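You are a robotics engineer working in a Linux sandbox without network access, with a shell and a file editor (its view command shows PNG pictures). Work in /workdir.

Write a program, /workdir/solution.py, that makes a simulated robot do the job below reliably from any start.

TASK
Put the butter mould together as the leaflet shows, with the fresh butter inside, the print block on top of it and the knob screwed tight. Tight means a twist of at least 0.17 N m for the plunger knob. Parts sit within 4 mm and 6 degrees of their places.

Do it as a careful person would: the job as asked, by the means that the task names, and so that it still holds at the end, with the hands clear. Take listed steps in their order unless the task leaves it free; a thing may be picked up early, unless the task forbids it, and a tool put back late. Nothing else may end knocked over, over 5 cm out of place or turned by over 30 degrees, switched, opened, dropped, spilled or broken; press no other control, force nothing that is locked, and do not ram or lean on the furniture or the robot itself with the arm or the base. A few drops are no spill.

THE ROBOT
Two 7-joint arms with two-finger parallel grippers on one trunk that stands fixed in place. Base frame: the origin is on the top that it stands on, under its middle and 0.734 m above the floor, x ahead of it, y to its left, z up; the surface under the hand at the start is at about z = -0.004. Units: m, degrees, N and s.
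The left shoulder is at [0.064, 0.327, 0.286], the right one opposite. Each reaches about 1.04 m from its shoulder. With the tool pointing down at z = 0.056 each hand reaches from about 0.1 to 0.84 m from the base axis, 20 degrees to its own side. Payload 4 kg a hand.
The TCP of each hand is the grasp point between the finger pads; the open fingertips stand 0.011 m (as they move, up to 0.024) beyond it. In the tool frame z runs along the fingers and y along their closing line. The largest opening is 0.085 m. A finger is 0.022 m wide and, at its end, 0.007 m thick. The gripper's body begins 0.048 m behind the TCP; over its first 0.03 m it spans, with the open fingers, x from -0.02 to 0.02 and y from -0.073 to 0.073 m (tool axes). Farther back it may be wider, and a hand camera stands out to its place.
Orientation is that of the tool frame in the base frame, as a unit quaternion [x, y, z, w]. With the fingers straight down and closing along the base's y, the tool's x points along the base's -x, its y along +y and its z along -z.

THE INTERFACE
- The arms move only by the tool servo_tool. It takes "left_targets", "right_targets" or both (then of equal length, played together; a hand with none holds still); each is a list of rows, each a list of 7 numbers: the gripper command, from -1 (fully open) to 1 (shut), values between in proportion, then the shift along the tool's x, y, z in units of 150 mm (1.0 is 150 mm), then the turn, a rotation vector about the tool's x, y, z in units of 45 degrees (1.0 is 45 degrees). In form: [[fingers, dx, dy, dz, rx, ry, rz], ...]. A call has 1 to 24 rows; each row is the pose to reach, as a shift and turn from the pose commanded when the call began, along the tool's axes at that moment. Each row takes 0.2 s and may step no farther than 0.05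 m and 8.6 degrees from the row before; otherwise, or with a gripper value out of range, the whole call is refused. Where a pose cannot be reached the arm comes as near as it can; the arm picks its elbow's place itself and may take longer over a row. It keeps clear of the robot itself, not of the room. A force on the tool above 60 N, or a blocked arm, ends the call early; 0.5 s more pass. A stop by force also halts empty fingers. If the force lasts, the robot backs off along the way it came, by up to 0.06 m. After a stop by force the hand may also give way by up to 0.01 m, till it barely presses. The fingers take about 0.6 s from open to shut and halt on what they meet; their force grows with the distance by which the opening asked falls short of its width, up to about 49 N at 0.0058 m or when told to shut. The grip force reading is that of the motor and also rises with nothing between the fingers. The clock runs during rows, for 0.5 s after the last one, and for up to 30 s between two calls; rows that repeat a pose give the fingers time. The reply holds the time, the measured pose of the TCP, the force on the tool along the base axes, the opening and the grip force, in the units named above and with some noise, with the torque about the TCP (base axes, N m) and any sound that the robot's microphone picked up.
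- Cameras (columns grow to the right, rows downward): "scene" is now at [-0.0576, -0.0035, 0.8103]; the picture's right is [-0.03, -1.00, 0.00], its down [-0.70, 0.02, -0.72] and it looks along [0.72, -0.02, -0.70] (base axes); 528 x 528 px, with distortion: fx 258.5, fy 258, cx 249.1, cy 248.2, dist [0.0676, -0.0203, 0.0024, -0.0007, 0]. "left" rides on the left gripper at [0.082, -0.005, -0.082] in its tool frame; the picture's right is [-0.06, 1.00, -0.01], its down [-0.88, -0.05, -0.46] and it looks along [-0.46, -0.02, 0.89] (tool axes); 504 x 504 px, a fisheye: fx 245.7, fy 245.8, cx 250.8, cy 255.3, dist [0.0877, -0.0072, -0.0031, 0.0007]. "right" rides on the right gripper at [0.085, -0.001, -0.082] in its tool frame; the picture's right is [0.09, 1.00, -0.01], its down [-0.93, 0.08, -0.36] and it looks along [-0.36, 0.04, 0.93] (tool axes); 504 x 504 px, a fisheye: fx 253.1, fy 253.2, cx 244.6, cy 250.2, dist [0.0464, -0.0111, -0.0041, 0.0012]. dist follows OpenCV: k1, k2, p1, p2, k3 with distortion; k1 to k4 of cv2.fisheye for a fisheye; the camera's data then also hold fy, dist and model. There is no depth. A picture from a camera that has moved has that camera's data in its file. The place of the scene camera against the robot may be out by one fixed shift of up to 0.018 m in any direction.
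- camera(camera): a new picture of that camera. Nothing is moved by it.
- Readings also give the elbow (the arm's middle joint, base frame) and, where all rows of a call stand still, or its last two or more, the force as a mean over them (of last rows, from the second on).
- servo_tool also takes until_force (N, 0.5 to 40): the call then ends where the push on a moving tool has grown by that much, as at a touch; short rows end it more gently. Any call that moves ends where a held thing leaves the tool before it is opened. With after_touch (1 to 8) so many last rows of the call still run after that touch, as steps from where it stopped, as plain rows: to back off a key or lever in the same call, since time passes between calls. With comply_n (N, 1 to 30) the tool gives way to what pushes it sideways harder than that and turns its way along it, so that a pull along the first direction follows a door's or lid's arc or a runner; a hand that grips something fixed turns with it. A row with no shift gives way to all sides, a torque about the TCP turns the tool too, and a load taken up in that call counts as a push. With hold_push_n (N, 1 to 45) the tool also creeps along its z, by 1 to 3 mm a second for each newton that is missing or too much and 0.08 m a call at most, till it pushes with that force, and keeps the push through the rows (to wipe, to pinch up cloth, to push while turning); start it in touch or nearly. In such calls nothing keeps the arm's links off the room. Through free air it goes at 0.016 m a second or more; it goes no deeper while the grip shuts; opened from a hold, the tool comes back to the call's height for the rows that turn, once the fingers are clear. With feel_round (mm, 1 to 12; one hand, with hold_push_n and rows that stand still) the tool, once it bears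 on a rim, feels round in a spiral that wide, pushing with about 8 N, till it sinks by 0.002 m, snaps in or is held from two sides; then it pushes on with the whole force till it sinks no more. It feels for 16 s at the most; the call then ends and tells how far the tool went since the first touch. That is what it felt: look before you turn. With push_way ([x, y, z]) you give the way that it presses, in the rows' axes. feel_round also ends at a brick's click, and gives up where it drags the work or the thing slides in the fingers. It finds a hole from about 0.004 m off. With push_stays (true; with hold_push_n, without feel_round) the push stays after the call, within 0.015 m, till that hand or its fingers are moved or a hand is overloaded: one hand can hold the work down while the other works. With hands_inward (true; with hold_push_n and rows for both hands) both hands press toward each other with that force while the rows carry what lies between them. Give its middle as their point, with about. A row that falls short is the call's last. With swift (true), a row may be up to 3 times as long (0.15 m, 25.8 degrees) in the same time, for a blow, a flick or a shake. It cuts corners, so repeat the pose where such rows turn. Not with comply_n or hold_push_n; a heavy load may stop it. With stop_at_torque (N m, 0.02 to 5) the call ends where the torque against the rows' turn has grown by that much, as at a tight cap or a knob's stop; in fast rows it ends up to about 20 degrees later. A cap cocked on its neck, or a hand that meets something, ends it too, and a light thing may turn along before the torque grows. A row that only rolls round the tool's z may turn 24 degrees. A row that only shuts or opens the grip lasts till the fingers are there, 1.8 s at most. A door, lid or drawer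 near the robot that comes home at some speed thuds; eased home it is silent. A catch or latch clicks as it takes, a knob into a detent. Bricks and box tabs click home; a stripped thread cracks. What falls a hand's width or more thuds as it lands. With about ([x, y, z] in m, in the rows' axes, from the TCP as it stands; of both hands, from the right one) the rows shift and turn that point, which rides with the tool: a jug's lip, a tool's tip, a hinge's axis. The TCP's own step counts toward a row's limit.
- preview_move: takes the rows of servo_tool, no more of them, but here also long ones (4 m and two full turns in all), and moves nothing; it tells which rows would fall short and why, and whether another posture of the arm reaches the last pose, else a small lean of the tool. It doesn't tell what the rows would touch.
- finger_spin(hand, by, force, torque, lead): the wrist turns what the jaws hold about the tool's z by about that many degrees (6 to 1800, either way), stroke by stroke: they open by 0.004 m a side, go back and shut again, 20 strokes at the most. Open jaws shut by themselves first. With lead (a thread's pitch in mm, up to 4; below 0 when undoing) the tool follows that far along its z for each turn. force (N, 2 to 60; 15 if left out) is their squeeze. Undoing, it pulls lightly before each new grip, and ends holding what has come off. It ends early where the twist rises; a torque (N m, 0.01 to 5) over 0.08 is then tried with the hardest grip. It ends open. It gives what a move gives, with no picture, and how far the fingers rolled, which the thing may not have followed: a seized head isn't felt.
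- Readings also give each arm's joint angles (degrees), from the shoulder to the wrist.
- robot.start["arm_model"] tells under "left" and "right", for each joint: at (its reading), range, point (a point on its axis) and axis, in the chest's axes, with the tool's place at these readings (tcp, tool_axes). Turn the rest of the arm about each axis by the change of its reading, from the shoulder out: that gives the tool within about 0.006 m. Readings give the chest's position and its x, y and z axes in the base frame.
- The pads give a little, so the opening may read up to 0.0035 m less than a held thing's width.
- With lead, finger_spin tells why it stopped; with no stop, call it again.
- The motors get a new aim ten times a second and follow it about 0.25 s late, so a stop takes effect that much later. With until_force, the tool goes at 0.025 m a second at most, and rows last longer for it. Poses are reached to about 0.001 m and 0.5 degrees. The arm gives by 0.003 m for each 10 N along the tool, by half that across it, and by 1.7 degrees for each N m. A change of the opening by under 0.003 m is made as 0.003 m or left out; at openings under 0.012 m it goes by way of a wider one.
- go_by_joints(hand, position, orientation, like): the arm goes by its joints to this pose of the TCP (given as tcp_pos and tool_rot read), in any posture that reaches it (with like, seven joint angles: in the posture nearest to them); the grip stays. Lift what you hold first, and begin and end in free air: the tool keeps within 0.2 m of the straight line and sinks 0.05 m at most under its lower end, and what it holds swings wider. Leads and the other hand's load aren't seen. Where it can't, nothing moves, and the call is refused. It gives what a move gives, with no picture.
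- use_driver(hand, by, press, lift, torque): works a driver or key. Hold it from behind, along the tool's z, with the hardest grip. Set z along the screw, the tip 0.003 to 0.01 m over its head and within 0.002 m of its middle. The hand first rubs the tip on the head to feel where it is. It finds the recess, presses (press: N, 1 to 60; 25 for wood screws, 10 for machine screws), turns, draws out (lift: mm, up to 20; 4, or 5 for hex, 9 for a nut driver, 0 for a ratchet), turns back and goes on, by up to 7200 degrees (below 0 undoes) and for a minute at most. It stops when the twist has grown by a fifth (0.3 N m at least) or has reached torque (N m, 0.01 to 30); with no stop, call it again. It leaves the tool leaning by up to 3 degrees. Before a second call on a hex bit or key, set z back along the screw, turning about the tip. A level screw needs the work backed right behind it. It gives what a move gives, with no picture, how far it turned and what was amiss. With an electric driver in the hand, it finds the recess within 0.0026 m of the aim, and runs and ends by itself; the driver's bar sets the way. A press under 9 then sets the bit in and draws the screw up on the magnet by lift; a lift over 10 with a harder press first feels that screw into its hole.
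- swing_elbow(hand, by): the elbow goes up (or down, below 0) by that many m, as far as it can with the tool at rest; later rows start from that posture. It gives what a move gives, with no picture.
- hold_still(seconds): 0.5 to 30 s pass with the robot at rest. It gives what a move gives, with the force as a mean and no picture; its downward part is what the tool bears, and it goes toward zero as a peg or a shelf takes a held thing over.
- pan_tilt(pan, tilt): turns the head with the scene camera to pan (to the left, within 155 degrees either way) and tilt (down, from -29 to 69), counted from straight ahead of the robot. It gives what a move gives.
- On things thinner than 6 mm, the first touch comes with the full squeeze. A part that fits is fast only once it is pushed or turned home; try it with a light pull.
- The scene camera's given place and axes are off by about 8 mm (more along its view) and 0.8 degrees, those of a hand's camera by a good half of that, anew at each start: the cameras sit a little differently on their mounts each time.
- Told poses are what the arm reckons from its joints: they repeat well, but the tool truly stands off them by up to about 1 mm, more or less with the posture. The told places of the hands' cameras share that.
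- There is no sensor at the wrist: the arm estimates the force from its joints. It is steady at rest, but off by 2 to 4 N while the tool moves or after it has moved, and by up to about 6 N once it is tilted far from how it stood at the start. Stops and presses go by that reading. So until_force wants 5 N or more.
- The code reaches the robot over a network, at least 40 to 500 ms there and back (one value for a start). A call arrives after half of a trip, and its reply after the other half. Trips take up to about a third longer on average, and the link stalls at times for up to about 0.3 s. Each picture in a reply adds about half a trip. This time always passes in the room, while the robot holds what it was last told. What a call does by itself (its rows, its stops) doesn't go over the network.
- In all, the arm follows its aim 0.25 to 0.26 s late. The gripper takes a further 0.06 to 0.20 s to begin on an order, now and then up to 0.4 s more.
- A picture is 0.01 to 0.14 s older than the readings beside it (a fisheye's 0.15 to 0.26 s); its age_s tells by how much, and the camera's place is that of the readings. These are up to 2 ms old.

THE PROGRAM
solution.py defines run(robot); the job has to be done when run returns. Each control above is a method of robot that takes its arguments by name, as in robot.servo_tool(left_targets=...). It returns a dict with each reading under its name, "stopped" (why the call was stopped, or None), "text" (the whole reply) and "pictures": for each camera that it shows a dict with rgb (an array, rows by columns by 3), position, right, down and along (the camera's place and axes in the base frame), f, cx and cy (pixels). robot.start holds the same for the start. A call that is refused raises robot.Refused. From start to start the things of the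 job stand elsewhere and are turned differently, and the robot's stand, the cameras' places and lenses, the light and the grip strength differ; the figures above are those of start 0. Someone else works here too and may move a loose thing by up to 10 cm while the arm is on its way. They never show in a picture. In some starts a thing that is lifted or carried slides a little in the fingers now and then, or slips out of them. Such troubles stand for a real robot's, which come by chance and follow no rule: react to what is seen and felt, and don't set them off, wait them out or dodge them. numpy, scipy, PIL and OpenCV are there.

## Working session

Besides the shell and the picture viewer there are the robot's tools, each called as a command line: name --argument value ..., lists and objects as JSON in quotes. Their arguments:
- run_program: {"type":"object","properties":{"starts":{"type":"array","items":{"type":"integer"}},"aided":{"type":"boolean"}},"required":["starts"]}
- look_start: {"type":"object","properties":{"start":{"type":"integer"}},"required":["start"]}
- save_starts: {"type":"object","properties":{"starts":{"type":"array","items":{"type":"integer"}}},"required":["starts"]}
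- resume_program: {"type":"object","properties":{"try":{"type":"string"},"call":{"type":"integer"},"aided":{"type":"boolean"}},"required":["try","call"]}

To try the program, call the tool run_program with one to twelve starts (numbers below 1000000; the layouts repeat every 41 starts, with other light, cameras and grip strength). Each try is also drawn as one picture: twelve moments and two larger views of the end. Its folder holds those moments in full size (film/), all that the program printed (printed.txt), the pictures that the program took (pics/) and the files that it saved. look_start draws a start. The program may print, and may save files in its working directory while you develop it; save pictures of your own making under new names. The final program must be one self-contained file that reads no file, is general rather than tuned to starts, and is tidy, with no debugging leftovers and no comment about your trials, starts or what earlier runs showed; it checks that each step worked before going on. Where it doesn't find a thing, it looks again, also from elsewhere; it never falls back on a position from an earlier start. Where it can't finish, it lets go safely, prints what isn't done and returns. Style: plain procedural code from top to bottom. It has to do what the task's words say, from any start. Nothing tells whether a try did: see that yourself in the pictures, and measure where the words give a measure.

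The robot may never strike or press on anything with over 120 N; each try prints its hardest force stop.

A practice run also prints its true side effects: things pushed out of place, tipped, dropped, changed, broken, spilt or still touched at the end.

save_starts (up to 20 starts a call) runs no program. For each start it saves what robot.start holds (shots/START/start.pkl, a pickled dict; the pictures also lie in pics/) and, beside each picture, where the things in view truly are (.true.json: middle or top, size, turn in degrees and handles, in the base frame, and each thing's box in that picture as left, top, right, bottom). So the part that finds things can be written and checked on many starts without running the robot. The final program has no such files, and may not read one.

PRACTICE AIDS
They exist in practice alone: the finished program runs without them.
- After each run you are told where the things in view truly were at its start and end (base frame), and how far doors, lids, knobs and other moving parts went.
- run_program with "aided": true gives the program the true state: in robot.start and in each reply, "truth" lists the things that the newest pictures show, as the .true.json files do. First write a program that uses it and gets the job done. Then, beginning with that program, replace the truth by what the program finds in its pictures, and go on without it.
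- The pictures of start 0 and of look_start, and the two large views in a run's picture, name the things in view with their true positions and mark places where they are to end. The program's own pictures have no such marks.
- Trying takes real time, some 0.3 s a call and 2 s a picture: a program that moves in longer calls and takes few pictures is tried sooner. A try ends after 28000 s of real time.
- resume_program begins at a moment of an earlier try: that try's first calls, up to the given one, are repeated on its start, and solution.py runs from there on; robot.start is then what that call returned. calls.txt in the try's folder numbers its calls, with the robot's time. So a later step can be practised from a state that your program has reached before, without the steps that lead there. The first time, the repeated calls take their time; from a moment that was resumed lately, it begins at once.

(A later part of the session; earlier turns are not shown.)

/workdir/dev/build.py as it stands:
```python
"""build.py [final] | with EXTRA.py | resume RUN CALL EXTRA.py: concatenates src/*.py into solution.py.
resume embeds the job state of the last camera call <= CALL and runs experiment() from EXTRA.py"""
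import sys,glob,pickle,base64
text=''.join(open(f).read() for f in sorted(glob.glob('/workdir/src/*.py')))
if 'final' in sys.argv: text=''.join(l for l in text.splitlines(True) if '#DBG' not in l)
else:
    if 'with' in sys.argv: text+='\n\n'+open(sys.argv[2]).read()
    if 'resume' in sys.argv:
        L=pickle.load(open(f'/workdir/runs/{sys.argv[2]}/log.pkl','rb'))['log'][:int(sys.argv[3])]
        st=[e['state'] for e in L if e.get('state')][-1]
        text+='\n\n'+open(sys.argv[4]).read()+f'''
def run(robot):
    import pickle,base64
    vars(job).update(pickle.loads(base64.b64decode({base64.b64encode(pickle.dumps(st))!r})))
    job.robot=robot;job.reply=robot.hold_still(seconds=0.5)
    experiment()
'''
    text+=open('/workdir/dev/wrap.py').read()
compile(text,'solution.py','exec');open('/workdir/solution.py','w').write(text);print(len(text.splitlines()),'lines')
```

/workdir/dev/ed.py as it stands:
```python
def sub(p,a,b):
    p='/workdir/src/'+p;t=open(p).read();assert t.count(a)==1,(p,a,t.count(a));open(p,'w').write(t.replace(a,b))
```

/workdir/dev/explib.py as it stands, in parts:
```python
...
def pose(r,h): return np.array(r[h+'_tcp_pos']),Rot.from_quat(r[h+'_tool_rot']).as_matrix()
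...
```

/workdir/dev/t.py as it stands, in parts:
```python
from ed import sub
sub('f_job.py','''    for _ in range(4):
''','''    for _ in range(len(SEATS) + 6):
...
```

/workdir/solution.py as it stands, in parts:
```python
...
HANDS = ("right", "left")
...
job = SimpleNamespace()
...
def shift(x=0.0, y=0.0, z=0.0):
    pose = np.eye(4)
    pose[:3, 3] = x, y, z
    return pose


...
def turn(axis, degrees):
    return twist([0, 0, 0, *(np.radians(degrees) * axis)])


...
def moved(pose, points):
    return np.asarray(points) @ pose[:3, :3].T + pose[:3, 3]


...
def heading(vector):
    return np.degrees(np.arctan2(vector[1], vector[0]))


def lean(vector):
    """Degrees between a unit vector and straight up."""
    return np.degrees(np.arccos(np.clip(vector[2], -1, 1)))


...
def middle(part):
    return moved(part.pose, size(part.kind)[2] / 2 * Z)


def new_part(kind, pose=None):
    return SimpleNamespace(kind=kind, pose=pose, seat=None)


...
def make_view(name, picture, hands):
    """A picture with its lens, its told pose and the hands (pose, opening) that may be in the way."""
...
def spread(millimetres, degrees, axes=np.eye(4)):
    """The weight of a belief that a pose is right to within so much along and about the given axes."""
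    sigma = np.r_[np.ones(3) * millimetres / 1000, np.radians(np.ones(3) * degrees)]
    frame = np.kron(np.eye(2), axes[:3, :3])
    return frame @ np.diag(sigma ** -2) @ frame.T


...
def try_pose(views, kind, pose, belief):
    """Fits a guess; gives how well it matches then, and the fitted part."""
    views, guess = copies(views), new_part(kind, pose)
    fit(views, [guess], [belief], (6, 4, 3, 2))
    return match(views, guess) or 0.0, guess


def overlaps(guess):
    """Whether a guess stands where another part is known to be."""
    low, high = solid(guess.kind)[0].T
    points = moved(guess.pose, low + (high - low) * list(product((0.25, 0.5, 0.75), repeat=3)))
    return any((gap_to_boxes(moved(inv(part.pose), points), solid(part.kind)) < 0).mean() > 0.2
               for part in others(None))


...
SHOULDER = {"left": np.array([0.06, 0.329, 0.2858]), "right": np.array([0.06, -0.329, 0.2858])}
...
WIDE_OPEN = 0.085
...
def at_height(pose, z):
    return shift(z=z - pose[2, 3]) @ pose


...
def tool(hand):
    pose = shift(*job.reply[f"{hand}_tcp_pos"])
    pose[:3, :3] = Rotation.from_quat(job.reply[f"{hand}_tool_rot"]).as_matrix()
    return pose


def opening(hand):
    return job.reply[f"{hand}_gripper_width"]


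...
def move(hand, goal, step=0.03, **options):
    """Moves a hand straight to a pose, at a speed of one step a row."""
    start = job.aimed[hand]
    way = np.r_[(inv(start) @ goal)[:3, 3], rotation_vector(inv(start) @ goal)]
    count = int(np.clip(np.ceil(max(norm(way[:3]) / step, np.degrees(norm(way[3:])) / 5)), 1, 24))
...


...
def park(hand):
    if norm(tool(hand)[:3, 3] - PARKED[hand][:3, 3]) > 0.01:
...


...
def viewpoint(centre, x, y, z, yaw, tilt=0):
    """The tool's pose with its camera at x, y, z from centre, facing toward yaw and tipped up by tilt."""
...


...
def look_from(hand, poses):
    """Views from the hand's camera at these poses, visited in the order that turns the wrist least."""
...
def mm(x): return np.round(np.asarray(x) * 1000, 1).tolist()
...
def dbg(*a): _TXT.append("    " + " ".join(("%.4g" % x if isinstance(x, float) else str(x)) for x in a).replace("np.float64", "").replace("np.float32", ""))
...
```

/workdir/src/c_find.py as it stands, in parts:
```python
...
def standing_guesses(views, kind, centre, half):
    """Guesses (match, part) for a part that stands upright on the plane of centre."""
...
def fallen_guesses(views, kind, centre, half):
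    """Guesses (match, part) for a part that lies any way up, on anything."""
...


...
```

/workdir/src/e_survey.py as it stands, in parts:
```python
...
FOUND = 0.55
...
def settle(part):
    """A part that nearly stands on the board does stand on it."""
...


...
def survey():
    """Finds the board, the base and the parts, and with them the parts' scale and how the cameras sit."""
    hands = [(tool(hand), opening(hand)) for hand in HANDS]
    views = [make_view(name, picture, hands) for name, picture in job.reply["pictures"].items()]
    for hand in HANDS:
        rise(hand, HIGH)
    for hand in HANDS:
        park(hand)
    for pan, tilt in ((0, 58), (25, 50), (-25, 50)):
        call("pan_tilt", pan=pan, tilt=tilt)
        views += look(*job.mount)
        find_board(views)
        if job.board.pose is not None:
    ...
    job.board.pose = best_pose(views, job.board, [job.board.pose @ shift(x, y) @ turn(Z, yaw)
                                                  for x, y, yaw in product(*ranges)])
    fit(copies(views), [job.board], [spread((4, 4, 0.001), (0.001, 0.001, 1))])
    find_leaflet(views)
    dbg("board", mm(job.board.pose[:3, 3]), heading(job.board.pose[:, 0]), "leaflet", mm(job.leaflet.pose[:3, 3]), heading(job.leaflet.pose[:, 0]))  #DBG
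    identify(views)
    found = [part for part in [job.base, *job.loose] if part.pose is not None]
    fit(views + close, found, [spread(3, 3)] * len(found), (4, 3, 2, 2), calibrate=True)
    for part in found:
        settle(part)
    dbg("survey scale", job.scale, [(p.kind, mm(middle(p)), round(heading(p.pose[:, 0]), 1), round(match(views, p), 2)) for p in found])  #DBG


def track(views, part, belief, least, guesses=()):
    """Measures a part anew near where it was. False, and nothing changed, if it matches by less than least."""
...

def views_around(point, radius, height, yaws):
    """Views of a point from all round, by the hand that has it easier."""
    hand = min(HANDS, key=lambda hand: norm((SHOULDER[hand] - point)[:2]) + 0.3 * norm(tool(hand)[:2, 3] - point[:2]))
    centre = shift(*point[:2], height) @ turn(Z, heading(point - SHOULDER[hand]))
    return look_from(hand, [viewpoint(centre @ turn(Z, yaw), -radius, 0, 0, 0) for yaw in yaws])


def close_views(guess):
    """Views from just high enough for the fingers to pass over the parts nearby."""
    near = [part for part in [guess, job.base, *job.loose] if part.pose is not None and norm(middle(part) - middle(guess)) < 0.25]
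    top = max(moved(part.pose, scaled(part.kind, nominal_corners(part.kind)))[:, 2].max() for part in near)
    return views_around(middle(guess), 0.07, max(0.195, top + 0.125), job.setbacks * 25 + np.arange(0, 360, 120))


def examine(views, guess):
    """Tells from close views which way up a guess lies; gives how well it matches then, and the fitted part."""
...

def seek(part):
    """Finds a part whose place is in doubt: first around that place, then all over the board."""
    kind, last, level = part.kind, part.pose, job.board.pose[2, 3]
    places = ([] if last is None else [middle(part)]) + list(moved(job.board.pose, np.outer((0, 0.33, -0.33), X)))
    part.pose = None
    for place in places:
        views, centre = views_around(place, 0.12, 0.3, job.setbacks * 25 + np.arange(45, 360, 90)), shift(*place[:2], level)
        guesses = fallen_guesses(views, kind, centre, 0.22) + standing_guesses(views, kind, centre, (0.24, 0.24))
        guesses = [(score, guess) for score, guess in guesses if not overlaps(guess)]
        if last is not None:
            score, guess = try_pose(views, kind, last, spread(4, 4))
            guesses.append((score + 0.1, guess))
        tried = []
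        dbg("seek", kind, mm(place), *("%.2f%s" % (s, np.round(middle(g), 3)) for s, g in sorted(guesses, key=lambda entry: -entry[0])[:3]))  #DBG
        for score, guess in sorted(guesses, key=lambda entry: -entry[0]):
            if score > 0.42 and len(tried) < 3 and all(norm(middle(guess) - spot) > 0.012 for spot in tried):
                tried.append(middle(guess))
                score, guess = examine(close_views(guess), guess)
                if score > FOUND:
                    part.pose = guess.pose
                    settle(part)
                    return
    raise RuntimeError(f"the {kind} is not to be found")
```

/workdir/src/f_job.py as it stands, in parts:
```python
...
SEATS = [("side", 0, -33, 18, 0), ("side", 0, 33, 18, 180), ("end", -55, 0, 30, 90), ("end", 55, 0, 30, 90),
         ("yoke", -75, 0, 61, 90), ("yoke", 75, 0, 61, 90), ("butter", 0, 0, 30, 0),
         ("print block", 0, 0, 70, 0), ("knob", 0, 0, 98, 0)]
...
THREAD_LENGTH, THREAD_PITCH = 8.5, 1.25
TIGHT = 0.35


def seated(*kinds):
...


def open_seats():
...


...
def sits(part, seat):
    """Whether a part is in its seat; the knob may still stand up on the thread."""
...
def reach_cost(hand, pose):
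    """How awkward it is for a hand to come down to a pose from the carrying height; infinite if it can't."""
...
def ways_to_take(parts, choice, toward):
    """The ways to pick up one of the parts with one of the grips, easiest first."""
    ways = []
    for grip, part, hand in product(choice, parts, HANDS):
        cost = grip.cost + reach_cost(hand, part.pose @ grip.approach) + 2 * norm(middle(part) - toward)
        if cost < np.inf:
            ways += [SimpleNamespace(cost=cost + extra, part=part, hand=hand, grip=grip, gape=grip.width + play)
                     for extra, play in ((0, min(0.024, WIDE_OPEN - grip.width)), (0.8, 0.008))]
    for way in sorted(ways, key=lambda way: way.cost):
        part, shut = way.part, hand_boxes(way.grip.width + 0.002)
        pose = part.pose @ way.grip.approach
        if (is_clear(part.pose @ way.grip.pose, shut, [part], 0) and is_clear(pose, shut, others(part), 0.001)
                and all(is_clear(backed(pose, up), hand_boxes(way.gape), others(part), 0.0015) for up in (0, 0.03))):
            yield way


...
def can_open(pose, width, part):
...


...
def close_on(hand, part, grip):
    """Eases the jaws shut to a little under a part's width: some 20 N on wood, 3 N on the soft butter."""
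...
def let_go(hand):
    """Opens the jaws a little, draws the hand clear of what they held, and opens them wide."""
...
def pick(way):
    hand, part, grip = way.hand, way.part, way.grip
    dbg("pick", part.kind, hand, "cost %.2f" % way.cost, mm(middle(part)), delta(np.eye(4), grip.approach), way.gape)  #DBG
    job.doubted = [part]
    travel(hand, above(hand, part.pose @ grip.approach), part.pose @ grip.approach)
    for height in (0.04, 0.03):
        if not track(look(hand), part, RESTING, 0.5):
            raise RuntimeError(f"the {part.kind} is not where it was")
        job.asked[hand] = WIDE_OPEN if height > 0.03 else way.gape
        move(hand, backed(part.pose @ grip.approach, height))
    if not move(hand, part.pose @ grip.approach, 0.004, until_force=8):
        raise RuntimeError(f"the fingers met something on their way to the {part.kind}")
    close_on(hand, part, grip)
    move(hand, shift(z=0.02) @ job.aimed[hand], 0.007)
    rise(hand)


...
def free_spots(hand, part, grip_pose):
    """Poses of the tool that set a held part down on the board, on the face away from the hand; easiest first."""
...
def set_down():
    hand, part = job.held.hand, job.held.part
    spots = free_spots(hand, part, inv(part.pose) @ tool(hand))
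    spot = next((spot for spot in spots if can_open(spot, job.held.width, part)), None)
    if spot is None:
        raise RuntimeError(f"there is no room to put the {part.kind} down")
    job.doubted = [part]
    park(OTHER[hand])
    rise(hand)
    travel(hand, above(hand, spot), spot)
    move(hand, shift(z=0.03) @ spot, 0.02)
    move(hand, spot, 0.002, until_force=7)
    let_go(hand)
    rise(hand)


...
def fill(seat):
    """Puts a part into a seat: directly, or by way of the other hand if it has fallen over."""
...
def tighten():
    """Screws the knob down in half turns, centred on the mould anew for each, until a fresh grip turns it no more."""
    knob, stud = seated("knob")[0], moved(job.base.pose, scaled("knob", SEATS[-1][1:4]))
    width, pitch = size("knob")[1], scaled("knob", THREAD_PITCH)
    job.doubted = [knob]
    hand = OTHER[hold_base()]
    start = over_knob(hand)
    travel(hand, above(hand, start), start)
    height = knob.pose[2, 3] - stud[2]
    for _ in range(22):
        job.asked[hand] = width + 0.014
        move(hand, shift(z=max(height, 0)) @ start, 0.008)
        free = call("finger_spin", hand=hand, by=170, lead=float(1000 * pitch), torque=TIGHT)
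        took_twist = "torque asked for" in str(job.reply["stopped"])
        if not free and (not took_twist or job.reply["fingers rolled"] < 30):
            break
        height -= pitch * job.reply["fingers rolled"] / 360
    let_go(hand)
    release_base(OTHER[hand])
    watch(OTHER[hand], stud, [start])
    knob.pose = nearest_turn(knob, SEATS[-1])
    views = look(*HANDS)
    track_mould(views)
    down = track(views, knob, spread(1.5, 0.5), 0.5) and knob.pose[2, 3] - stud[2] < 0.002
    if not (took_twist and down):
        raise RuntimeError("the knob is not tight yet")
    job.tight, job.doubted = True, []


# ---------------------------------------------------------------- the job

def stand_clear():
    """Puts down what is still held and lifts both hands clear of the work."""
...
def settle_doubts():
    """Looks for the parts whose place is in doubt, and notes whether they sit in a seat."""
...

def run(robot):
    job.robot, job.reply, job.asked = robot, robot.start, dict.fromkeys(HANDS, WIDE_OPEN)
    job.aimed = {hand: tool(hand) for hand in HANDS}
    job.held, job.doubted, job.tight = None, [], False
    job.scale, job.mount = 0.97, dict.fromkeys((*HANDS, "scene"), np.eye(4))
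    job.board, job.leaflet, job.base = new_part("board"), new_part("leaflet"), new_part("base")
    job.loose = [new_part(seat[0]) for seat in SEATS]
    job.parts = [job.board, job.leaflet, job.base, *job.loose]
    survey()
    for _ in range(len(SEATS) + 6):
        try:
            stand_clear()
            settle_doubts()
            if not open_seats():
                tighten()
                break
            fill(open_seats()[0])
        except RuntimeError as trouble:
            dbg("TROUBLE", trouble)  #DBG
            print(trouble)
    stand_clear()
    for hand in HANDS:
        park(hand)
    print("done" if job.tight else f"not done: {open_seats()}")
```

```bash
cd /workdir/dev && cat > /tmp/e.py <<'E'
import sys;sys.path.insert(0,'/workdir/dev')
from ed import sub
t=open('/workdir/src/e_survey.py').read()
a=t.index('def seek(')
t=t[:a]+'''def distinct(guesses, distance):
    """The guessed parts, best first, but for those that lie near a better one."""
    kept = []
    for _, guess in sorted(guesses, key=lambda entry: -entry[0]):
        if all(norm(middle(guess) - middle(other)) > distance for other in kept):
            kept.append(guess)
    return kept


def seek(part):
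    """Finds a part whose place is in doubt: first around that place, then all over the board."""
    kind, last = part.kind, part.pose
    places = ([] if last is None else [middle(part)]) + list(moved(job.board.pose, np.outer((0, 0.33, -0.33), X)))
    part.pose = None
    for place in places:
        views, centre = views_around(place, 0.12, 0.3, 4), shift(*place[:2], job.board.pose[2, 3])
        guesses = fallen_guesses(views, kind, centre, 0.22) + standing_guesses(views, kind, centre, (0.24, 0.24))
        guesses = [(score, guess) for score, guess in guesses if score > 0.42 and not overlaps(guess)]
        if last is not None:
            score, guess = try_pose(views, kind, last, spread(4, 4))
            guesses += [(score + 0.1, guess)] * bool(score > 0.32)
        dbg("seek", kind, mm(place), *("%.2f%s" % (s, np.round(middle(g), 3)) for s, g in sorted(guesses, key=lambda entry: -entry[0])[:3]))  #DBG
        for lead in distinct(guesses, 0.05)[:3]:
            views = close_views(lead)
            rivals = [guess for guess in distinct(guesses, 0.008) if norm(middle(guess) - middle(lead)) < 0.05]
            score, guess = max((examine(views, rival) for rival in rivals[:3]), key=lambda entry: entry[0])
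            dbg("examined", kind, score, mm(middle(guess)), lean(guess.pose[:3, 2]))  #DBG
            if score > FOUND:
                part.pose = guess.pose
                settle(part)
                return
    job.setbacks += 2
    raise RuntimeError(f"the {kind} is not to be found")


'''
open('/workdir/src/e_survey.py','w').write(t)
sub('e_survey.py','''def views_around(point, radius, height, yaws):
    """Views of a point from all round, by the hand that has it easier."""''','''def views_around(point, radius, height, count):
    """Views of a point from all round, by the nearer hand; from other sides after each setback."""''')
sub('e_survey.py','''    centre = shift(*point[:2], height) @ turn(Z, heading(point - SHOULDER[hand]))
    return look_from(hand, [viewpoint(centre @ turn(Z, yaw), -radius, 0, 0, 0) for yaw in yaws])''','''    yaws = heading(point - SHOULDER[hand]) + (np.arange(count) + 0.4 * job.setbacks) * 360 / count
    return look_from(hand, [viewpoint(shift(*point[:2]) @ turn(Z, yaw), -radius, 0, height, 0) for yaw in yaws])''')
sub('e_survey.py','job.setbacks * 25 + np.arange(0, 360, 120))','3)')
sub('e_survey.py','''    hands = [(tool(hand), opening(hand)) for hand in HANDS]
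    views = [make_view(name, picture, hands) for name, picture in job.reply["pictures"].items()]
''','''    job.scale, job.mount = 0.97, dict.fromkeys((*HANDS, "scene"), np.eye(4))
    for part in job.parts:
        part.pose = None
    hands = [(tool(hand), opening(hand)) for hand in HANDS]
    views = [make_view(name, picture, hands) for name, picture in (job.reply.get("pictures") or {}).items()]
''')
sub('e_survey.py','''    for part in found:
        settle(part)
''','''    for part in found:
        settle(part)
    job.surveyed = True
''')
sub('f_job.py','''        cost = grip.cost + reach_cost(hand, part.pose @ grip.approach) + 2 * norm(middle(part) - toward)
''','''        pose = part.pose @ grip.approach
        cost = grip.cost + reach_cost(hand, pose) + 2 * norm(middle(part) - toward)
        cost += 3 * sum(norm((pose - failed)[:, 3]) < 0.007 for failed in job.failed_grips)
''')
sub('f_job.py','''    if not move(hand, part.pose @ grip.approach, 0.004, until_force=8):
        raise RuntimeError(f"the fingers met something on their way to the {part.kind}")
    close_on(hand, part, grip)
''','''    job.failed_grips.append(part.pose @ grip.approach)
    if not move(hand, part.pose @ grip.approach, 0.004, until_force=8):
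        raise RuntimeError(f"the fingers met something on their way to the {part.kind}")
    close_on(hand, part, grip)
    job.failed_grips.clear()
''')
sub('f_job.py','''    spots = free_spots(hand, part, inv(part.pose) @ tool(hand))
    spot = next((spot for spot in spots if can_open(spot, job.held.width, part)), None)
    if spot is None:
        raise RuntimeError(f"there is no room to put the {part.kind} down")
''','''    spots = list(islice(free_spots(hand, part, inv(part.pose) @ tool(hand)), 40))
    if not spots:
        raise RuntimeError(f"there is no room to put the {part.kind} down")
    spot = next((spot for spot in spots if can_open(spot, job.held.width, part)), spots[0])
''')
sub('f_job.py','''    job.tight, job.doubted = True, []
''','''    job.tight, job.doubted = True, []
    for part in seated("side", "end", "yoke", "print block"):
        if track(views, part, spread(1, 0.5), 0.6) and not sits(part, part.seat):
            part.seat = None
''')
t=open('/workdir/src/f_job.py').read()
a=t.index('def run(')
t=t[:a]+'''def withdraw():
    """Leaves the work with empty hands; what can't be put in a free spot is lowered where it is."""
    for attempt in range(3):
        try:
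            if job.held and attempt:
                move(job.held.hand, at_height(job.aimed[job.held.hand], 0), until_force=8)
                let_go(job.held.hand)
            stand_clear()
            for hand in HANDS:
                park(hand)
            return
        except RuntimeError as trouble:
            print(f"Setback: {trouble}.")


def run(robot):
    job.robot, job.reply, job.asked = robot, robot.start, dict.fromkeys(HANDS, WIDE_OPEN)
    job.aimed = {hand: tool(hand) for hand in HANDS}
    job.held, job.doubted, job.failed_grips = None, [], []
    job.surveyed, job.tight, job.setbacks = False, False, 0
    job.board, job.leaflet, job.base = new_part("board"), new_part("leaflet"), new_part("base")
    job.loose = [new_part(seat[0]) for seat in SEATS]
    job.parts = [job.board, job.leaflet, job.base, *job.loose]

    while not job.tight and job.setbacks < MOST_SETBACKS:
        try:
            if not job.surveyed:
                survey()
            stand_clear()
            settle_doubts()
            if open_seats():
                fill(open_seats()[0])
            else:
                tighten()
        except RuntimeError as trouble:
            dbg("TROUBLE", trouble)  #DBG
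            print(f"Setback: {trouble}.")
            job.setbacks += 1
    withdraw()

    undone = [f"{seat[0]} not in its place" for seat in open_seats()] + ([] if job.tight else ["knob not tight"])
    print("Not done: " + ", ".join(undone) + "." if undone else "The mould is together and the knob is tight.")
'''
open('/workdir/src/f_job.py','w').write(t)
sub('f_job.py','TIGHT = 0.35\n','TIGHT = 0.35\nMOST_SETBACKS = 14\n')
E
python3 /tmp/e.py && cd .. && python3 dev/build.py && python3 -m pyflakes solution.py 2>&1 | head; ls runs/016_start4
```

```text
1695 lines
python3.13: No module named pyflakes
calls.txt
film
film.png
log.pkl
log.txt
pics
printed.txt
solution.py
```

run_program --starts '[1,7,8,11,12,0,2,3]' --aided true

```text
start 1: the program ran to its end; ended at 1300 s after 529 calls; force stops 0; side effects: none; picture: runs/024_start1/film.png
truly, at the start (base frame, m): mould base middle [0.472, -0.028, 0.018], turned 92.0 degrees; long mould side middle [0.442, -0.289, 0.035], turned 92.0 degrees; short mould end middle [0.541, -0.219, 0.029], turned 92.0 degrees; yoke middle [0.627, -0.242, 0.018], turned 91.0 degrees; long mould side middle [0.425, 0.231, 0.035], turned 92.0 degrees; short mould end middle [0.55, 0.151, 0.029], turned -79.0 degrees; yoke middle [0.542, 0.271, 0.018], turned -143.0 degrees; block of fresh butter middle [0.615, -0.329, 0.023], turned 135.0 degrees; print block middle [0.677, 0.012, 0.023], turned -50.0 degrees; plunger knob middle [0.593, 0.198, 0.021], turned 18.0 degrees; black work board middle [0.53, -0.026, 0.003], turned 92.0 degrees; butter mould leaflet middle [0.221, 0.037, 0.124], turned 88.0 degrees
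truly, at the end (base frame, m): mould base middle [0.472, -0.028, 0.018], turned 92.0 degrees; long mould side middle [0.44, -0.029, 0.053], turned -88.0 degrees; short mould end middle [0.473, -0.081, 0.058], turned 92.0 degrees; yoke middle [0.473, -0.1, 0.078], turned 92.0 degrees; long mould side middle [0.504, -0.027, 0.053], turned 92.0 degrees; short mould end middle [0.47, 0.026, 0.058], turned -89.0 degrees; yoke middle [0.469, 0.044, 0.078], turned 92.0 degrees; print block middle [0.471, -0.029, 0.09], turned -88.0 degrees; plunger knob middle [0.471, -0.029, 0.116], turned 10.0 degrees
Setback: the side slipped out of the fingers.
Setback: the yoke slipped out of the fingers.
Setback: the yoke is not where it was.
Not done: end not in its place.
cpu 70 calls 529

start 7: the program ran to its end; ended at 1035 s after 489 calls; force stops 0; side effects: none; picture: runs/024_start7/film.png
truly, at the start (base frame, m): mould base middle [0.424, -0.002, 0.022], turned 47.0 degrees; long mould side middle [0.218, -0.167, 0.04], turned 47.0 degrees; short mould end middle [0.338, -0.186, 0.034], turned 47.0 degrees; yoke middle [0.244, -0.284, 0.022], turned 159.0 degrees; long mould side middle [0.573, 0.215, 0.04], turned 47.0 degrees; short mould end middle [0.602, 0.096, 0.034], turned 47.0 degrees; yoke middle [0.651, 0.197, 0.022], turned -1.0 degrees; block of fresh butter middle [0.395, -0.269, 0.027], turned 50.0 degrees; print block middle [0.548, -0.136, 0.027], turned 2.0 degrees; plunger knob middle [0.486, 0.208, 0.026], turned 142.0 degrees; black work board middle [0.466, -0.042, 0.008], turned 47.0 degrees; butter mould leaflet middle [0.242, 0.146, 0.129], turned 47.0 degrees
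truly, at the end (base frame, m): mould base middle [0.424, -0.002, 0.022], turned 47.0 degrees; long mould side middle [0.4, 0.019, 0.057], turned -133.0 degrees; short mould end middle [0.388, -0.042, 0.063], turned 47.0 degrees; yoke middle [0.244, -0.284, 0.022], turned 159.0 degrees; long mould side middle [0.448, -0.024, 0.057], turned 47.0 degrees; short mould end middle [0.46, 0.036, 0.063], turned 47.0 degrees; yoke middle [0.375, -0.056, 0.082], turned 48.0 degrees; block of fresh butter middle [0.395, -0.269, 0.027], turned 50.0 degrees; print block middle [0.548, -0.136, 0.027], turned 2.0 degrees; plunger knob middle [0.486, 0.208, 0.026], turned 142.0 degrees
Setback: go_by_joints was refused: it found no way there; nothing moved.
Setback: go_by_joints was refused: it found no way there; nothing moved.
Setback: go_by_joints was refused: it found no way there; nothing moved.
Setback: go_by_joints was refused: it found no way there; nothing moved.
Setback: go_by_joints was refused: it found no way there; nothing moved.
Setback: go_by_joints was refused: it found no way there; nothing moved.
Setback: go_by_joints was refused: it found no way there; nothing moved.
Setback: go_by_joints was refused: it found no way there; nothing moved.
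Setback: go_by_joints was refused: it found no way there; nothing moved.
Setback: go_by_joints was refused: it found no way there; nothing moved.
Setback: go_by_joints was refused: it found no way there; nothing moved.
Setback: go_by_joints was refused: it found no way there; nothing moved.
Setback: go_by_joints was refused: it found no way there; nothing moved.
Setback: go_by_joints was refused: it found no way there; nothing moved.
Not done: yoke not in its place, butter not in its place, print block not in its place, knob not in its place, knob not tight.
cpu 136 calls 489

start 8: the program ran to its end; ended at 1079 s after 512 calls; force stops 0; side effects: none; picture: runs/024_start8/film.png
truly, at the start (base frame, m): mould base middle [0.414, 0.074, 0.025], turned 46.0 degrees; long mould side middle [0.201, -0.092, 0.043], turned 46.0 degrees; short mould end middle [0.324, -0.114, 0.037], turned 46.0 degrees; yoke middle [0.294, -0.278, 0.025], turned -27.0 degrees; long mould side middle [0.557, 0.314, 0.043], turned 51.0 degrees; short mould end middle [0.598, 0.173, 0.037], turned 47.0 degrees; yoke middle [0.722, 0.269, 0.025], turned -88.0 degrees; block of fresh butter middle [0.537, -0.056, 0.03], turned -109.0 degrees; print block middle [0.622, 0.007, 0.03], turned -91.0 degrees; plunger knob middle [0.669, 0.143, 0.028], turned -87.0 degrees; butter mould leaflet middle [0.232, 0.236, 0.131], turned 44.0 degrees
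truly, at the end (base frame, m): mould base middle [0.415, 0.074, 0.025], turned 46.0 degrees; long mould side middle [0.438, 0.051, 0.06], turned 46.0 degrees; short mould end middle [0.376, 0.034, 0.066], turned -134.0 degrees; yoke middle [0.466, 0.127, 0.086], turned -134.0 degrees; long mould side middle [0.391, 0.096, 0.06], turned -134.0 degrees; short mould end middle [0.453, 0.113, 0.066], turned 46.0 degrees; yoke middle [0.364, 0.02, 0.086], turned -134.0 degrees; print block middle [0.415, 0.073, 0.099], turned 47.0 degrees; plunger knob middle [0.415, 0.073, 0.125], turned -155.0 degrees; butter mould leaflet middle [0.232, 0.236, 0.131], turned 44.0 degrees
Setback: the yoke slipped out of the fingers.
Setback: the yoke slipped out of the fingers.
Setback: go_by_joints was refused: it found no way there; nothing moved.
The mould is together and the knob is tight.
cpu 68 calls 512

start 11: the program ran to its end; ended at 1196 s after 552 calls; force stops 0; side effects: none; picture: runs/024_start11/film.png
truly, at the start (base frame, m): mould base middle [0.414, 0.066, 0.018], turned 46.0 degrees; long mould side middle [0.211, -0.089, 0.035], turned 46.0 degrees; short mould end middle [0.327, -0.111, 0.029], turned 46.0 degrees; yoke middle [0.273, -0.241, 0.018], turned -25.0 degrees; long mould side middle [0.564, 0.273, 0.035], turned 46.0 degrees; short mould end middle [0.589, 0.158, 0.029], turned -134.0 degrees; yoke middle [0.658, 0.223, 0.018], turned 74.0 degrees; block of fresh butter middle [0.654, 0.071, 0.022], turned -162.0 degrees; print block middle [0.404, -0.225, 0.022], turned 23.0 degrees; plunger knob middle [0.734, 0.115, 0.021], turned 82.0 degrees; butter mould leaflet middle [0.243, 0.233, 0.125], turned 49.0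 degrees; black work board middle [0.455, 0.027, 0.004], turned 46.0 degrees
truly, at the end (base frame, m): mould base middle [0.404, 0.076, 0.018], turned 28.0 degrees; long mould side middle [0.419, 0.049, 0.052], turned 28.0 degrees; short mould end middle [0.359, 0.051, 0.057], turned -152.0 degrees; yoke middle [0.466, 0.11, 0.076], turned 28.0 degrees; long mould side middle [0.39, 0.103, 0.052], turned -152.0 degrees; short mould end middle [0.451, 0.101, 0.057], turned -152.0 degrees; yoke middle [0.343, 0.043, 0.076], turned 29.0 degrees; print block middle [0.406, 0.076, 0.088], turned 28.0 degrees; plunger knob middle [0.406, 0.076, 0.113], turned -150.0 degrees; butter mould leaflet middle [0.243, 0.233, 0.125], turned 49.0 degrees
Setback: the side slipped out of the fingers.
Setback: go_by_joints was refused: it found no way there; nothing moved.
Setback: go_by_joints was refused: it found no way there; nothing moved.
Setback: go_by_joints was refused: it found no way there; nothing moved.
Setback: the yoke has slid so that the fingers are in the way.
The mould is together and the knob is tight.
cpu 103 calls 552

start 12: the program ran to its end; ended at 849 s after 431 calls; force stops 0; side effects: none; picture: runs/024_start12/film.png
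truly, at the start (base frame, m): mould base middle [0.478, -0.038, 0.023], turned 94.0 degrees; long mould side middle [0.456, -0.302, 0.041], turned 94.0 degrees; short mould end middle [0.553, -0.228, 0.035], turned 96.0 degrees; yoke middle [0.593, -0.288, 0.023], turned 49.0 degrees; long mould side middle [0.424, 0.22, 0.041], turned 94.0 degrees; short mould end middle [0.529, 0.159, 0.035], turned -86.0 degrees; yoke middle [0.497, 0.306, 0.023], turned 119.0 degrees; block of fresh butter middle [0.63, 0.014, 0.028], turned 91.0 degrees; print block middle [0.679, -0.217, 0.028], turned 96.0 degrees; plunger knob middle [0.592, 0.141, 0.027], turned -2.0 degrees; butter mould leaflet middle [0.231, -0.078, 0.13], turned 98.0 degrees; black work board middle [0.536, -0.035, 0.009], turned 94.0 degrees
truly, at the end (base frame, m): mould base middle [0.479, -0.039, 0.023], turned 94.0 degrees; long mould side middle [0.447, -0.04, 0.058], turned -87.0 degrees; short mould end middle [0.482, -0.092, 0.064], turned 93.0 degrees; yoke middle [0.483, -0.111, 0.083], turned 93.0 degrees; long mould side middle [0.511, -0.037, 0.058], turned 93.0 degrees; short mould end middle [0.476, 0.015, 0.064], turned -87.0 degrees; yoke middle [0.474, 0.034, 0.083], turned 93.0 degrees; print block middle [0.478, -0.039, 0.096], turned 94.0 degrees; plunger knob middle [0.478, -0.039, 0.122], turned -88.0 degrees
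Setback: the print block is not where it was.
The mould is together and the knob is tight.
cpu 46 calls 431

start 0: the program ran to its end; ended at 929 s after 394 calls; force stops 0; side effects: none; picture: runs/024_start0/film.png
truly, at the start (base frame, m): mould base middle [0.431, 0.012, 0.023], turned 85.0 degrees; long mould side middle [0.367, -0.251, 0.041], turned 85.0 degrees; short mould end middle [0.477, -0.192, 0.035], turned -95.0 degrees; yoke middle [0.574, -0.121, 0.023], turned 168.0 degrees; long mould side middle [0.416, 0.283, 0.041], turned 85.0 degrees; short mould end middle [0.513, 0.204, 0.035], turned -95.0 degrees; yoke middle [0.501, 0.368, 0.023], turned -82.0 degrees; block of fresh butter middle [0.591, -0.24, 0.028], turned 132.0 degrees; print block middle [0.618, 0.076, 0.028], turned 173.0 degrees; plunger knob middle [0.638, 0.212, 0.026], turned -149.0 degrees; black work board middle [0.49, 0.007, 0.008], turned 85.0 degrees; butter mould leaflet middle [0.179, 0.009, 0.129], turned 81.0 degrees
truly, at the end (base frame, m): mould base middle [0.431, 0.012, 0.023], turned 85.0 degrees; long mould side middle [0.464, 0.008, 0.059], turned 85.0 degrees; short mould end middle [0.426, -0.043, 0.065], turned -96.0 degrees; yoke middle [0.424, -0.062, 0.084], turned 85.0 degrees; long mould side middle [0.399, 0.016, 0.059], turned -95.0 degrees; short mould end middle [0.436, 0.067, 0.065], turned -96.0 degrees; yoke middle [0.438, 0.086, 0.084], turned -95.0 degrees; print block middle [0.431, 0.011, 0.097], turned 85.0 degrees; plunger knob middle [0.431, 0.011, 0.124], turned 97.0 degrees
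The mould is together and the knob is tight.
cpu 36 calls 394

start 2: the program ran to its end; ended at 1094 s after 510 calls; force stops 0; side effects: none; picture: runs/024_start2/film.png
truly, at the start (base frame, m): mould base middle [0.49, 0.007, 0.019], turned 83.0 degrees; long mould side middle [0.42, -0.25, 0.037], turned 83.0 degrees; short mould end middle [0.53, -0.194, 0.031], turned 83.0 degrees; yoke middle [0.489, -0.268, 0.019], turned -82.0 degrees; long mould side middle [0.483, 0.273, 0.037], turned 83.0 degrees; short mould end middle [0.576, 0.193, 0.031], turned -97.0 degrees; yoke middle [0.549, 0.344, 0.019], turned 4.0 degrees; block of fresh butter middle [0.635, -0.075, 0.024], turned -61.0 degrees; print block middle [0.676, 0.105, 0.024], turned 53.0 degrees; plunger knob middle [0.685, 0.198, 0.022], turned -90.0 degrees; butter mould leaflet middle [0.233, 0.005, 0.125], turned 86.0 degrees; black work board middle [0.548, 0.0, 0.004], turned 83.0 degrees
truly, at the end (base frame, m): mould base middle [0.491, 0.007, 0.019], turned 83.0 degrees; long mould side middle [0.523, 0.002, 0.054], turned 83.0 degrees; short mould end middle [0.484, -0.047, 0.06], turned 82.0 degrees; yoke middle [0.482, -0.066, 0.08], turned -97.0 degrees; long mould side middle [0.459, 0.011, 0.054], turned -97.0 degrees; short mould end middle [0.497, 0.061, 0.06], turned -98.0 degrees; yoke middle [0.5, 0.079, 0.08], turned 83.0 degrees; print block middle [0.491, 0.006, 0.092], turned -96.0 degrees; plunger knob middle [0.491, 0.006, 0.118], turned -42.0 degrees
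Setback: the yoke slipped out of the fingers.
Setback: the right arm stopped: stopped (right hand): the held thing left the tool; the commanded pose is now the measured one.
Setback: the butter is not where it was.
The mould is together and the knob is tight.
cpu 64 calls 510

start 3: the program ran to its end; ended at 1284 s after 556 calls; force stops 0; side effects: none; picture: runs/024_start3/film.png
truly, at the start (base frame, m): mould base middle [0.425, 0.04, 0.026], turned 45.0 degrees; long mould side middle [0.214, -0.115, 0.043], turned 45.0 degrees; short mould end middle [0.333, -0.139, 0.037], turned 45.0 degrees; yoke middle [0.177, -0.05, 0.021], turned 49.0 degrees; long mould side middle [0.582, 0.25, 0.043], turned 45.0 degrees; short mould end middle [0.606, 0.131, 0.037], turned -135.0 degrees; yoke middle [0.78, 0.216, 0.026], turned -118.0 degrees; block of fresh butter middle [0.363, -0.27, 0.031], turned 59.0 degrees; print block middle [0.559, -0.12, 0.031], turned 33.0 degrees; plunger knob middle [0.593, 0.21, 0.029], turned 42.0 degrees; butter mould leaflet middle [0.307, 0.255, 0.133], turned 47.0 degrees; black work board middle [0.466, -0.001, 0.011], turned 45.0 degrees
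truly, at the end (base frame, m): mould base middle [0.425, 0.04, 0.026], turned 45.0 degrees; long mould side middle [0.448, 0.018, 0.06], turned 45.0 degrees; short mould end middle [0.388, 0.003, 0.066], turned -135.0 degrees; yoke middle [0.374, -0.01, 0.085], turned 45.0 degrees; long mould side middle [0.403, 0.062, 0.06], turned -135.0 degrees; short mould end middle [0.463, 0.077, 0.066], turned -135.0 degrees; yoke middle [0.477, 0.09, 0.085], turned -136.0 degrees; block of fresh butter middle [0.425, 0.04, 0.059], turned 44.0 degrees; print block middle [0.559, -0.12, 0.031], turned 33.0 degrees; plunger knob middle [0.593, 0.21, 0.029], turned 42.0 degrees; butter mould leaflet middle [0.307, 0.255, 0.133], turned 47.0 degrees
Setback: the butter is not to be found.
Setback: the butter is not to be found.
Setback: the butter is not to be found.
Setback: the butter is not to be found.
Setback: the butter is not to be found.
Not done: butter not in its place, print block not in its place, knob not in its place, knob not tight.
cpu 172 calls 556
```

```bash
cd /workdir && cat dev/tr.py dev/moves.py; grep -n -B14 -m1 REFUSED runs/024_start7/log.txt | cut -c1-230; grep -B2 REFUSED runs/024_start7/log.txt | cut -c1-200 | tail -12
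```

```text
"tr.py RUN [before after]: log around each TROUBLE"
import sys,glob
b,a=(int(sys.argv[2]),int(sys.argv[3])) if len(sys.argv)>2 else (8,6)
for d in sorted(glob.glob('/workdir/runs/'+sys.argv[1])):
    L=[l for l in open(d+'/log.txt').read().split('\n') if ' camera [' not in l and 'guides' not in l and 'identify 0 []' not in l and not ('identify' in l and l.endswith('[]'))]
    print('=====',d);last=-1;n=0
    for i,l in enumerate(L):
        if 'TROUBLE' in l and (len(sys.argv)<5 or sys.argv[4] in l):
            n+=1
            if len(sys.argv)>5 and n>int(sys.argv[5]): break
            if i-b>last+1: print('  ...')
            for j in range(max(last+1,i-b),min(len(L),i+a+1)): print(L[j][:230]);last=j
"moves.py RUN WORD: changes of a thing's truth over a run"
from off import *
for d in sorted(glob.glob('/workdir/runs/'+sys.argv[1])):
    R=runlog(d.split('/')[-1]);last=None;print(d)
    for i,e in enumerate(R['log']):
        T=[t for t in (e.get('reply') or {}).get('truth') or [] if sys.argv[2] in t['name']]
        c=[tuple(t['centre'])+(t['yaw'],t.get('tilt')) for t in T]
        if c and c!=last: print(' ',i+1,c);last=c
248-211 t349.7 servo l {'until_force': 8} p[374.9, -55.5, 115.8] F[-0.2, -0.1, 0.5] w13.7 g54.7
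249-    lowered yoke stop 3.5 short 3.6 d[0.4, -0.3, 3.6] r[-0.2, 0.2, -0.3]
250-212 t350.7 servo l  p[374.8, -56.3, 116.1] F[0.6, 0.4, -0.2] w23.2 g0.0
251-213 t352.3 servo l  p[374.7, -55.9, 156.2] F[0.7, 1.0, -1.1] w23.2 g0.0
252-214 t353.7 servo l  p[374.8, -55.7, 156.0] F[0.7, 0.9, -1.0] w85.1 g0.0
253-216 camera ['right']
254-217 camera ['left']
255-    track base *0.83 d[0.0, -0.1, -0.0] r[0.0, -0.0, 0.0] | 0.83 
256-    guides ['d[-0.3, -0.5, -0.1] r[-0.3, 0.1, 0.1]', 'd[0.2, -0.2, -0.0] r[-0.1, -0.0, 0.0]'] last d[-0.1, -0.1, 0.0] r[-0.0, -0.0, -0.0]
257-    track yoke *0.83 d[0.9, 0.5, 0.1] r[0.3, -0.5, 0.3] | 0.82 
258-    sits ('yoke', -75, 0, 61, 90) [-1.0, 0.2, 0.1] d[1.0, 0.6, 0.1] r[0.3, -0.5, 0.5]
259-218 t356.2 servo l  p[374.8, -55.7, 189.7] F[0.0, 0.1, -0.8] w85.1 g0.0
260-219 t359.0 go_by r  p[612.7, -190.1, 254.5] F[-1.7, 2.7, 0.6] w85.1 g0.2 q[0, 50, 1, 47, -28, 99, -60]
261-    pick yoke left cost 1.98 [244.8, -283.2, 23.6] d[-0.0, 0.0, 43.4] r[0.0, 180.0, 0.0] 0.0375
262:220 go_by_joints REFUSED it found no way there; nothing moved
--
439 t909.8 go_by r  p[612.8, -190.5, 254.6] F[-3.4, 2.0, -1.0] w85.1 g0.0 q[0, 50, 0, 47, -28, 100, -60]
    pick yoke left cost 1.99 [244.1, -284.2, 23.5] d[0.0, -0.0, 43.4] r[-180.0, 0.0, 0.0] 0.0375
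440 go_by_joints REFUSED it found no way there; nothing moved
--
463 t969.1 go_by r  p[612.6, -190.9, 254.5] F[-2.2, 3.3, 1.1] w85.1 g0.0 q[-1, 50, 0, 47, -27, 99, -60]
    pick yoke left cost 1.99 [243.8, -284.3, 23.5] d[0.0, -0.0, 43.4] r[-180.0, 0.0, 0.0] 0.0375
464 go_by_joints REFUSED it found no way there; nothing moved
--
487 t1030.8 go_by r  p[612.3, -190.8, 254.5] F[-1.9, 2.6, 1.9] w85.1 g0.0 q[-1, 50, -1, 47, -27, 99, -60]
    pick yoke left cost 1.99 [244.1, -284.1, 23.5] d[0.0, -0.0, 43.4] r[-180.0, 0.0, 0.0] 0.0375
488 go_by_joints REFUSED it found no way there; nothing moved
```

```bash
cd /workdir && python3 dev/moves.py 024_start11 base | head -30; grep -n -A12 'lowered butter' runs/024_start3/log.txt | cut -c1-200;  grep  -E 'seek|examine' runs/024_start3/log.txt | head -8 | cut -c1-200
```

```text
/workdir/runs/024_start11
  1 [(0.414, 0.066, 0.018, 46.0, 0)]
  521 [(0.415, 0.066, 0.018, 46.0, 0)]
  537 [(0.412, 0.071, 0.018, 38.0, 0)]
  539 [(0.404, 0.076, 0.018, 28.0, 0)]
348:    lowered butter stop 29 short 28.1 d[-0.1, -0.3, 28.1] r[-0.2, 0.1, -0.3]
349-285 t506.4 servo r  p[426.0, 40.4, 116.0] F[1.2, -1.7, 1.8] w56.5 g0.1
350-286 t507.9 servo r  p[425.3, 40.6, 155.9] F[2.2, -0.9, -1.7] w56.5 g0.1
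351-287 t509.1 servo r  p[425.3, 40.7, 155.7] F[2.2, -0.9, -1.6] w85.3 g0.1
352-289 camera ['right']
353-290 camera ['left']
354-    track base *0.82 d[0.1, 0.1, -0.0] r[-0.0, 0.0, -0.0] | 0.82 
355-    guides ['d[-0.0, 0.1, -0.1] r[0.2, -0.0, 0.0]', 'd[0.0, 0.1, -0.1] r[-0.1, -0.0, -0.2]'] last d[0.1, 0.1, 0.0] r[0.0, -0.0, -0.0]
356-    track butter *0.42 d[-0.0, 1.1, -0.1] r[-0.1, 0.1, -0.5] | 0.42 
357-291 t512.7 go_by l  p[540.9, 238.4, 380.3] F[-2.0, 1.2, 0.9] w84.8 g0.0 q[-5, 36, 0, 50, -28, 111, -61]
358-292 t516.6 go_by l  p[419.8, 480.2, 379.5] F[-0.2, 0.7, 1.1] w84.8 g0.1 q[-21, 10, 2, 82, 0, 88, 0]
359-293 t517.7 servo r  p[425.7, 40.2, 189.9] F[1.8, -1.3, -1.6] w85.3 g0.0
360-294 t522.8 go_by r  p[454.0, 11.4, 220.6] F[1.1, 1.2, -0.6] w85.3 g0.0 q[41, 32, 1, 78, -1, 69, -85]
    seek butter [425.8, 40.1, 61.0] 0.49[0.425 0.041 0.06 ]
    examine butter [424.9, 40.8, 60.0] 0.33(2) 0.29(89)
    examined butter 0.3328 [424.7, 40.2, 60.0] 3.036
    seek butter [466.3, -1.4, 12.9] 0.65[0.425 0.041 0.06 ] 0.54[0.426 0.041 0.06 ] 0.54[0.425 0.041 0.06 ]
    examine butter [425.5, 40.6, 60.2] 0.34(3) 0.27(89)
    examined butter 0.3458 [424.9, 40.0, 60.0] 3.487
    seek butter [701.0, 230.7, 12.9]
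    seek butter [231.7, -233.5, 12.9]
```

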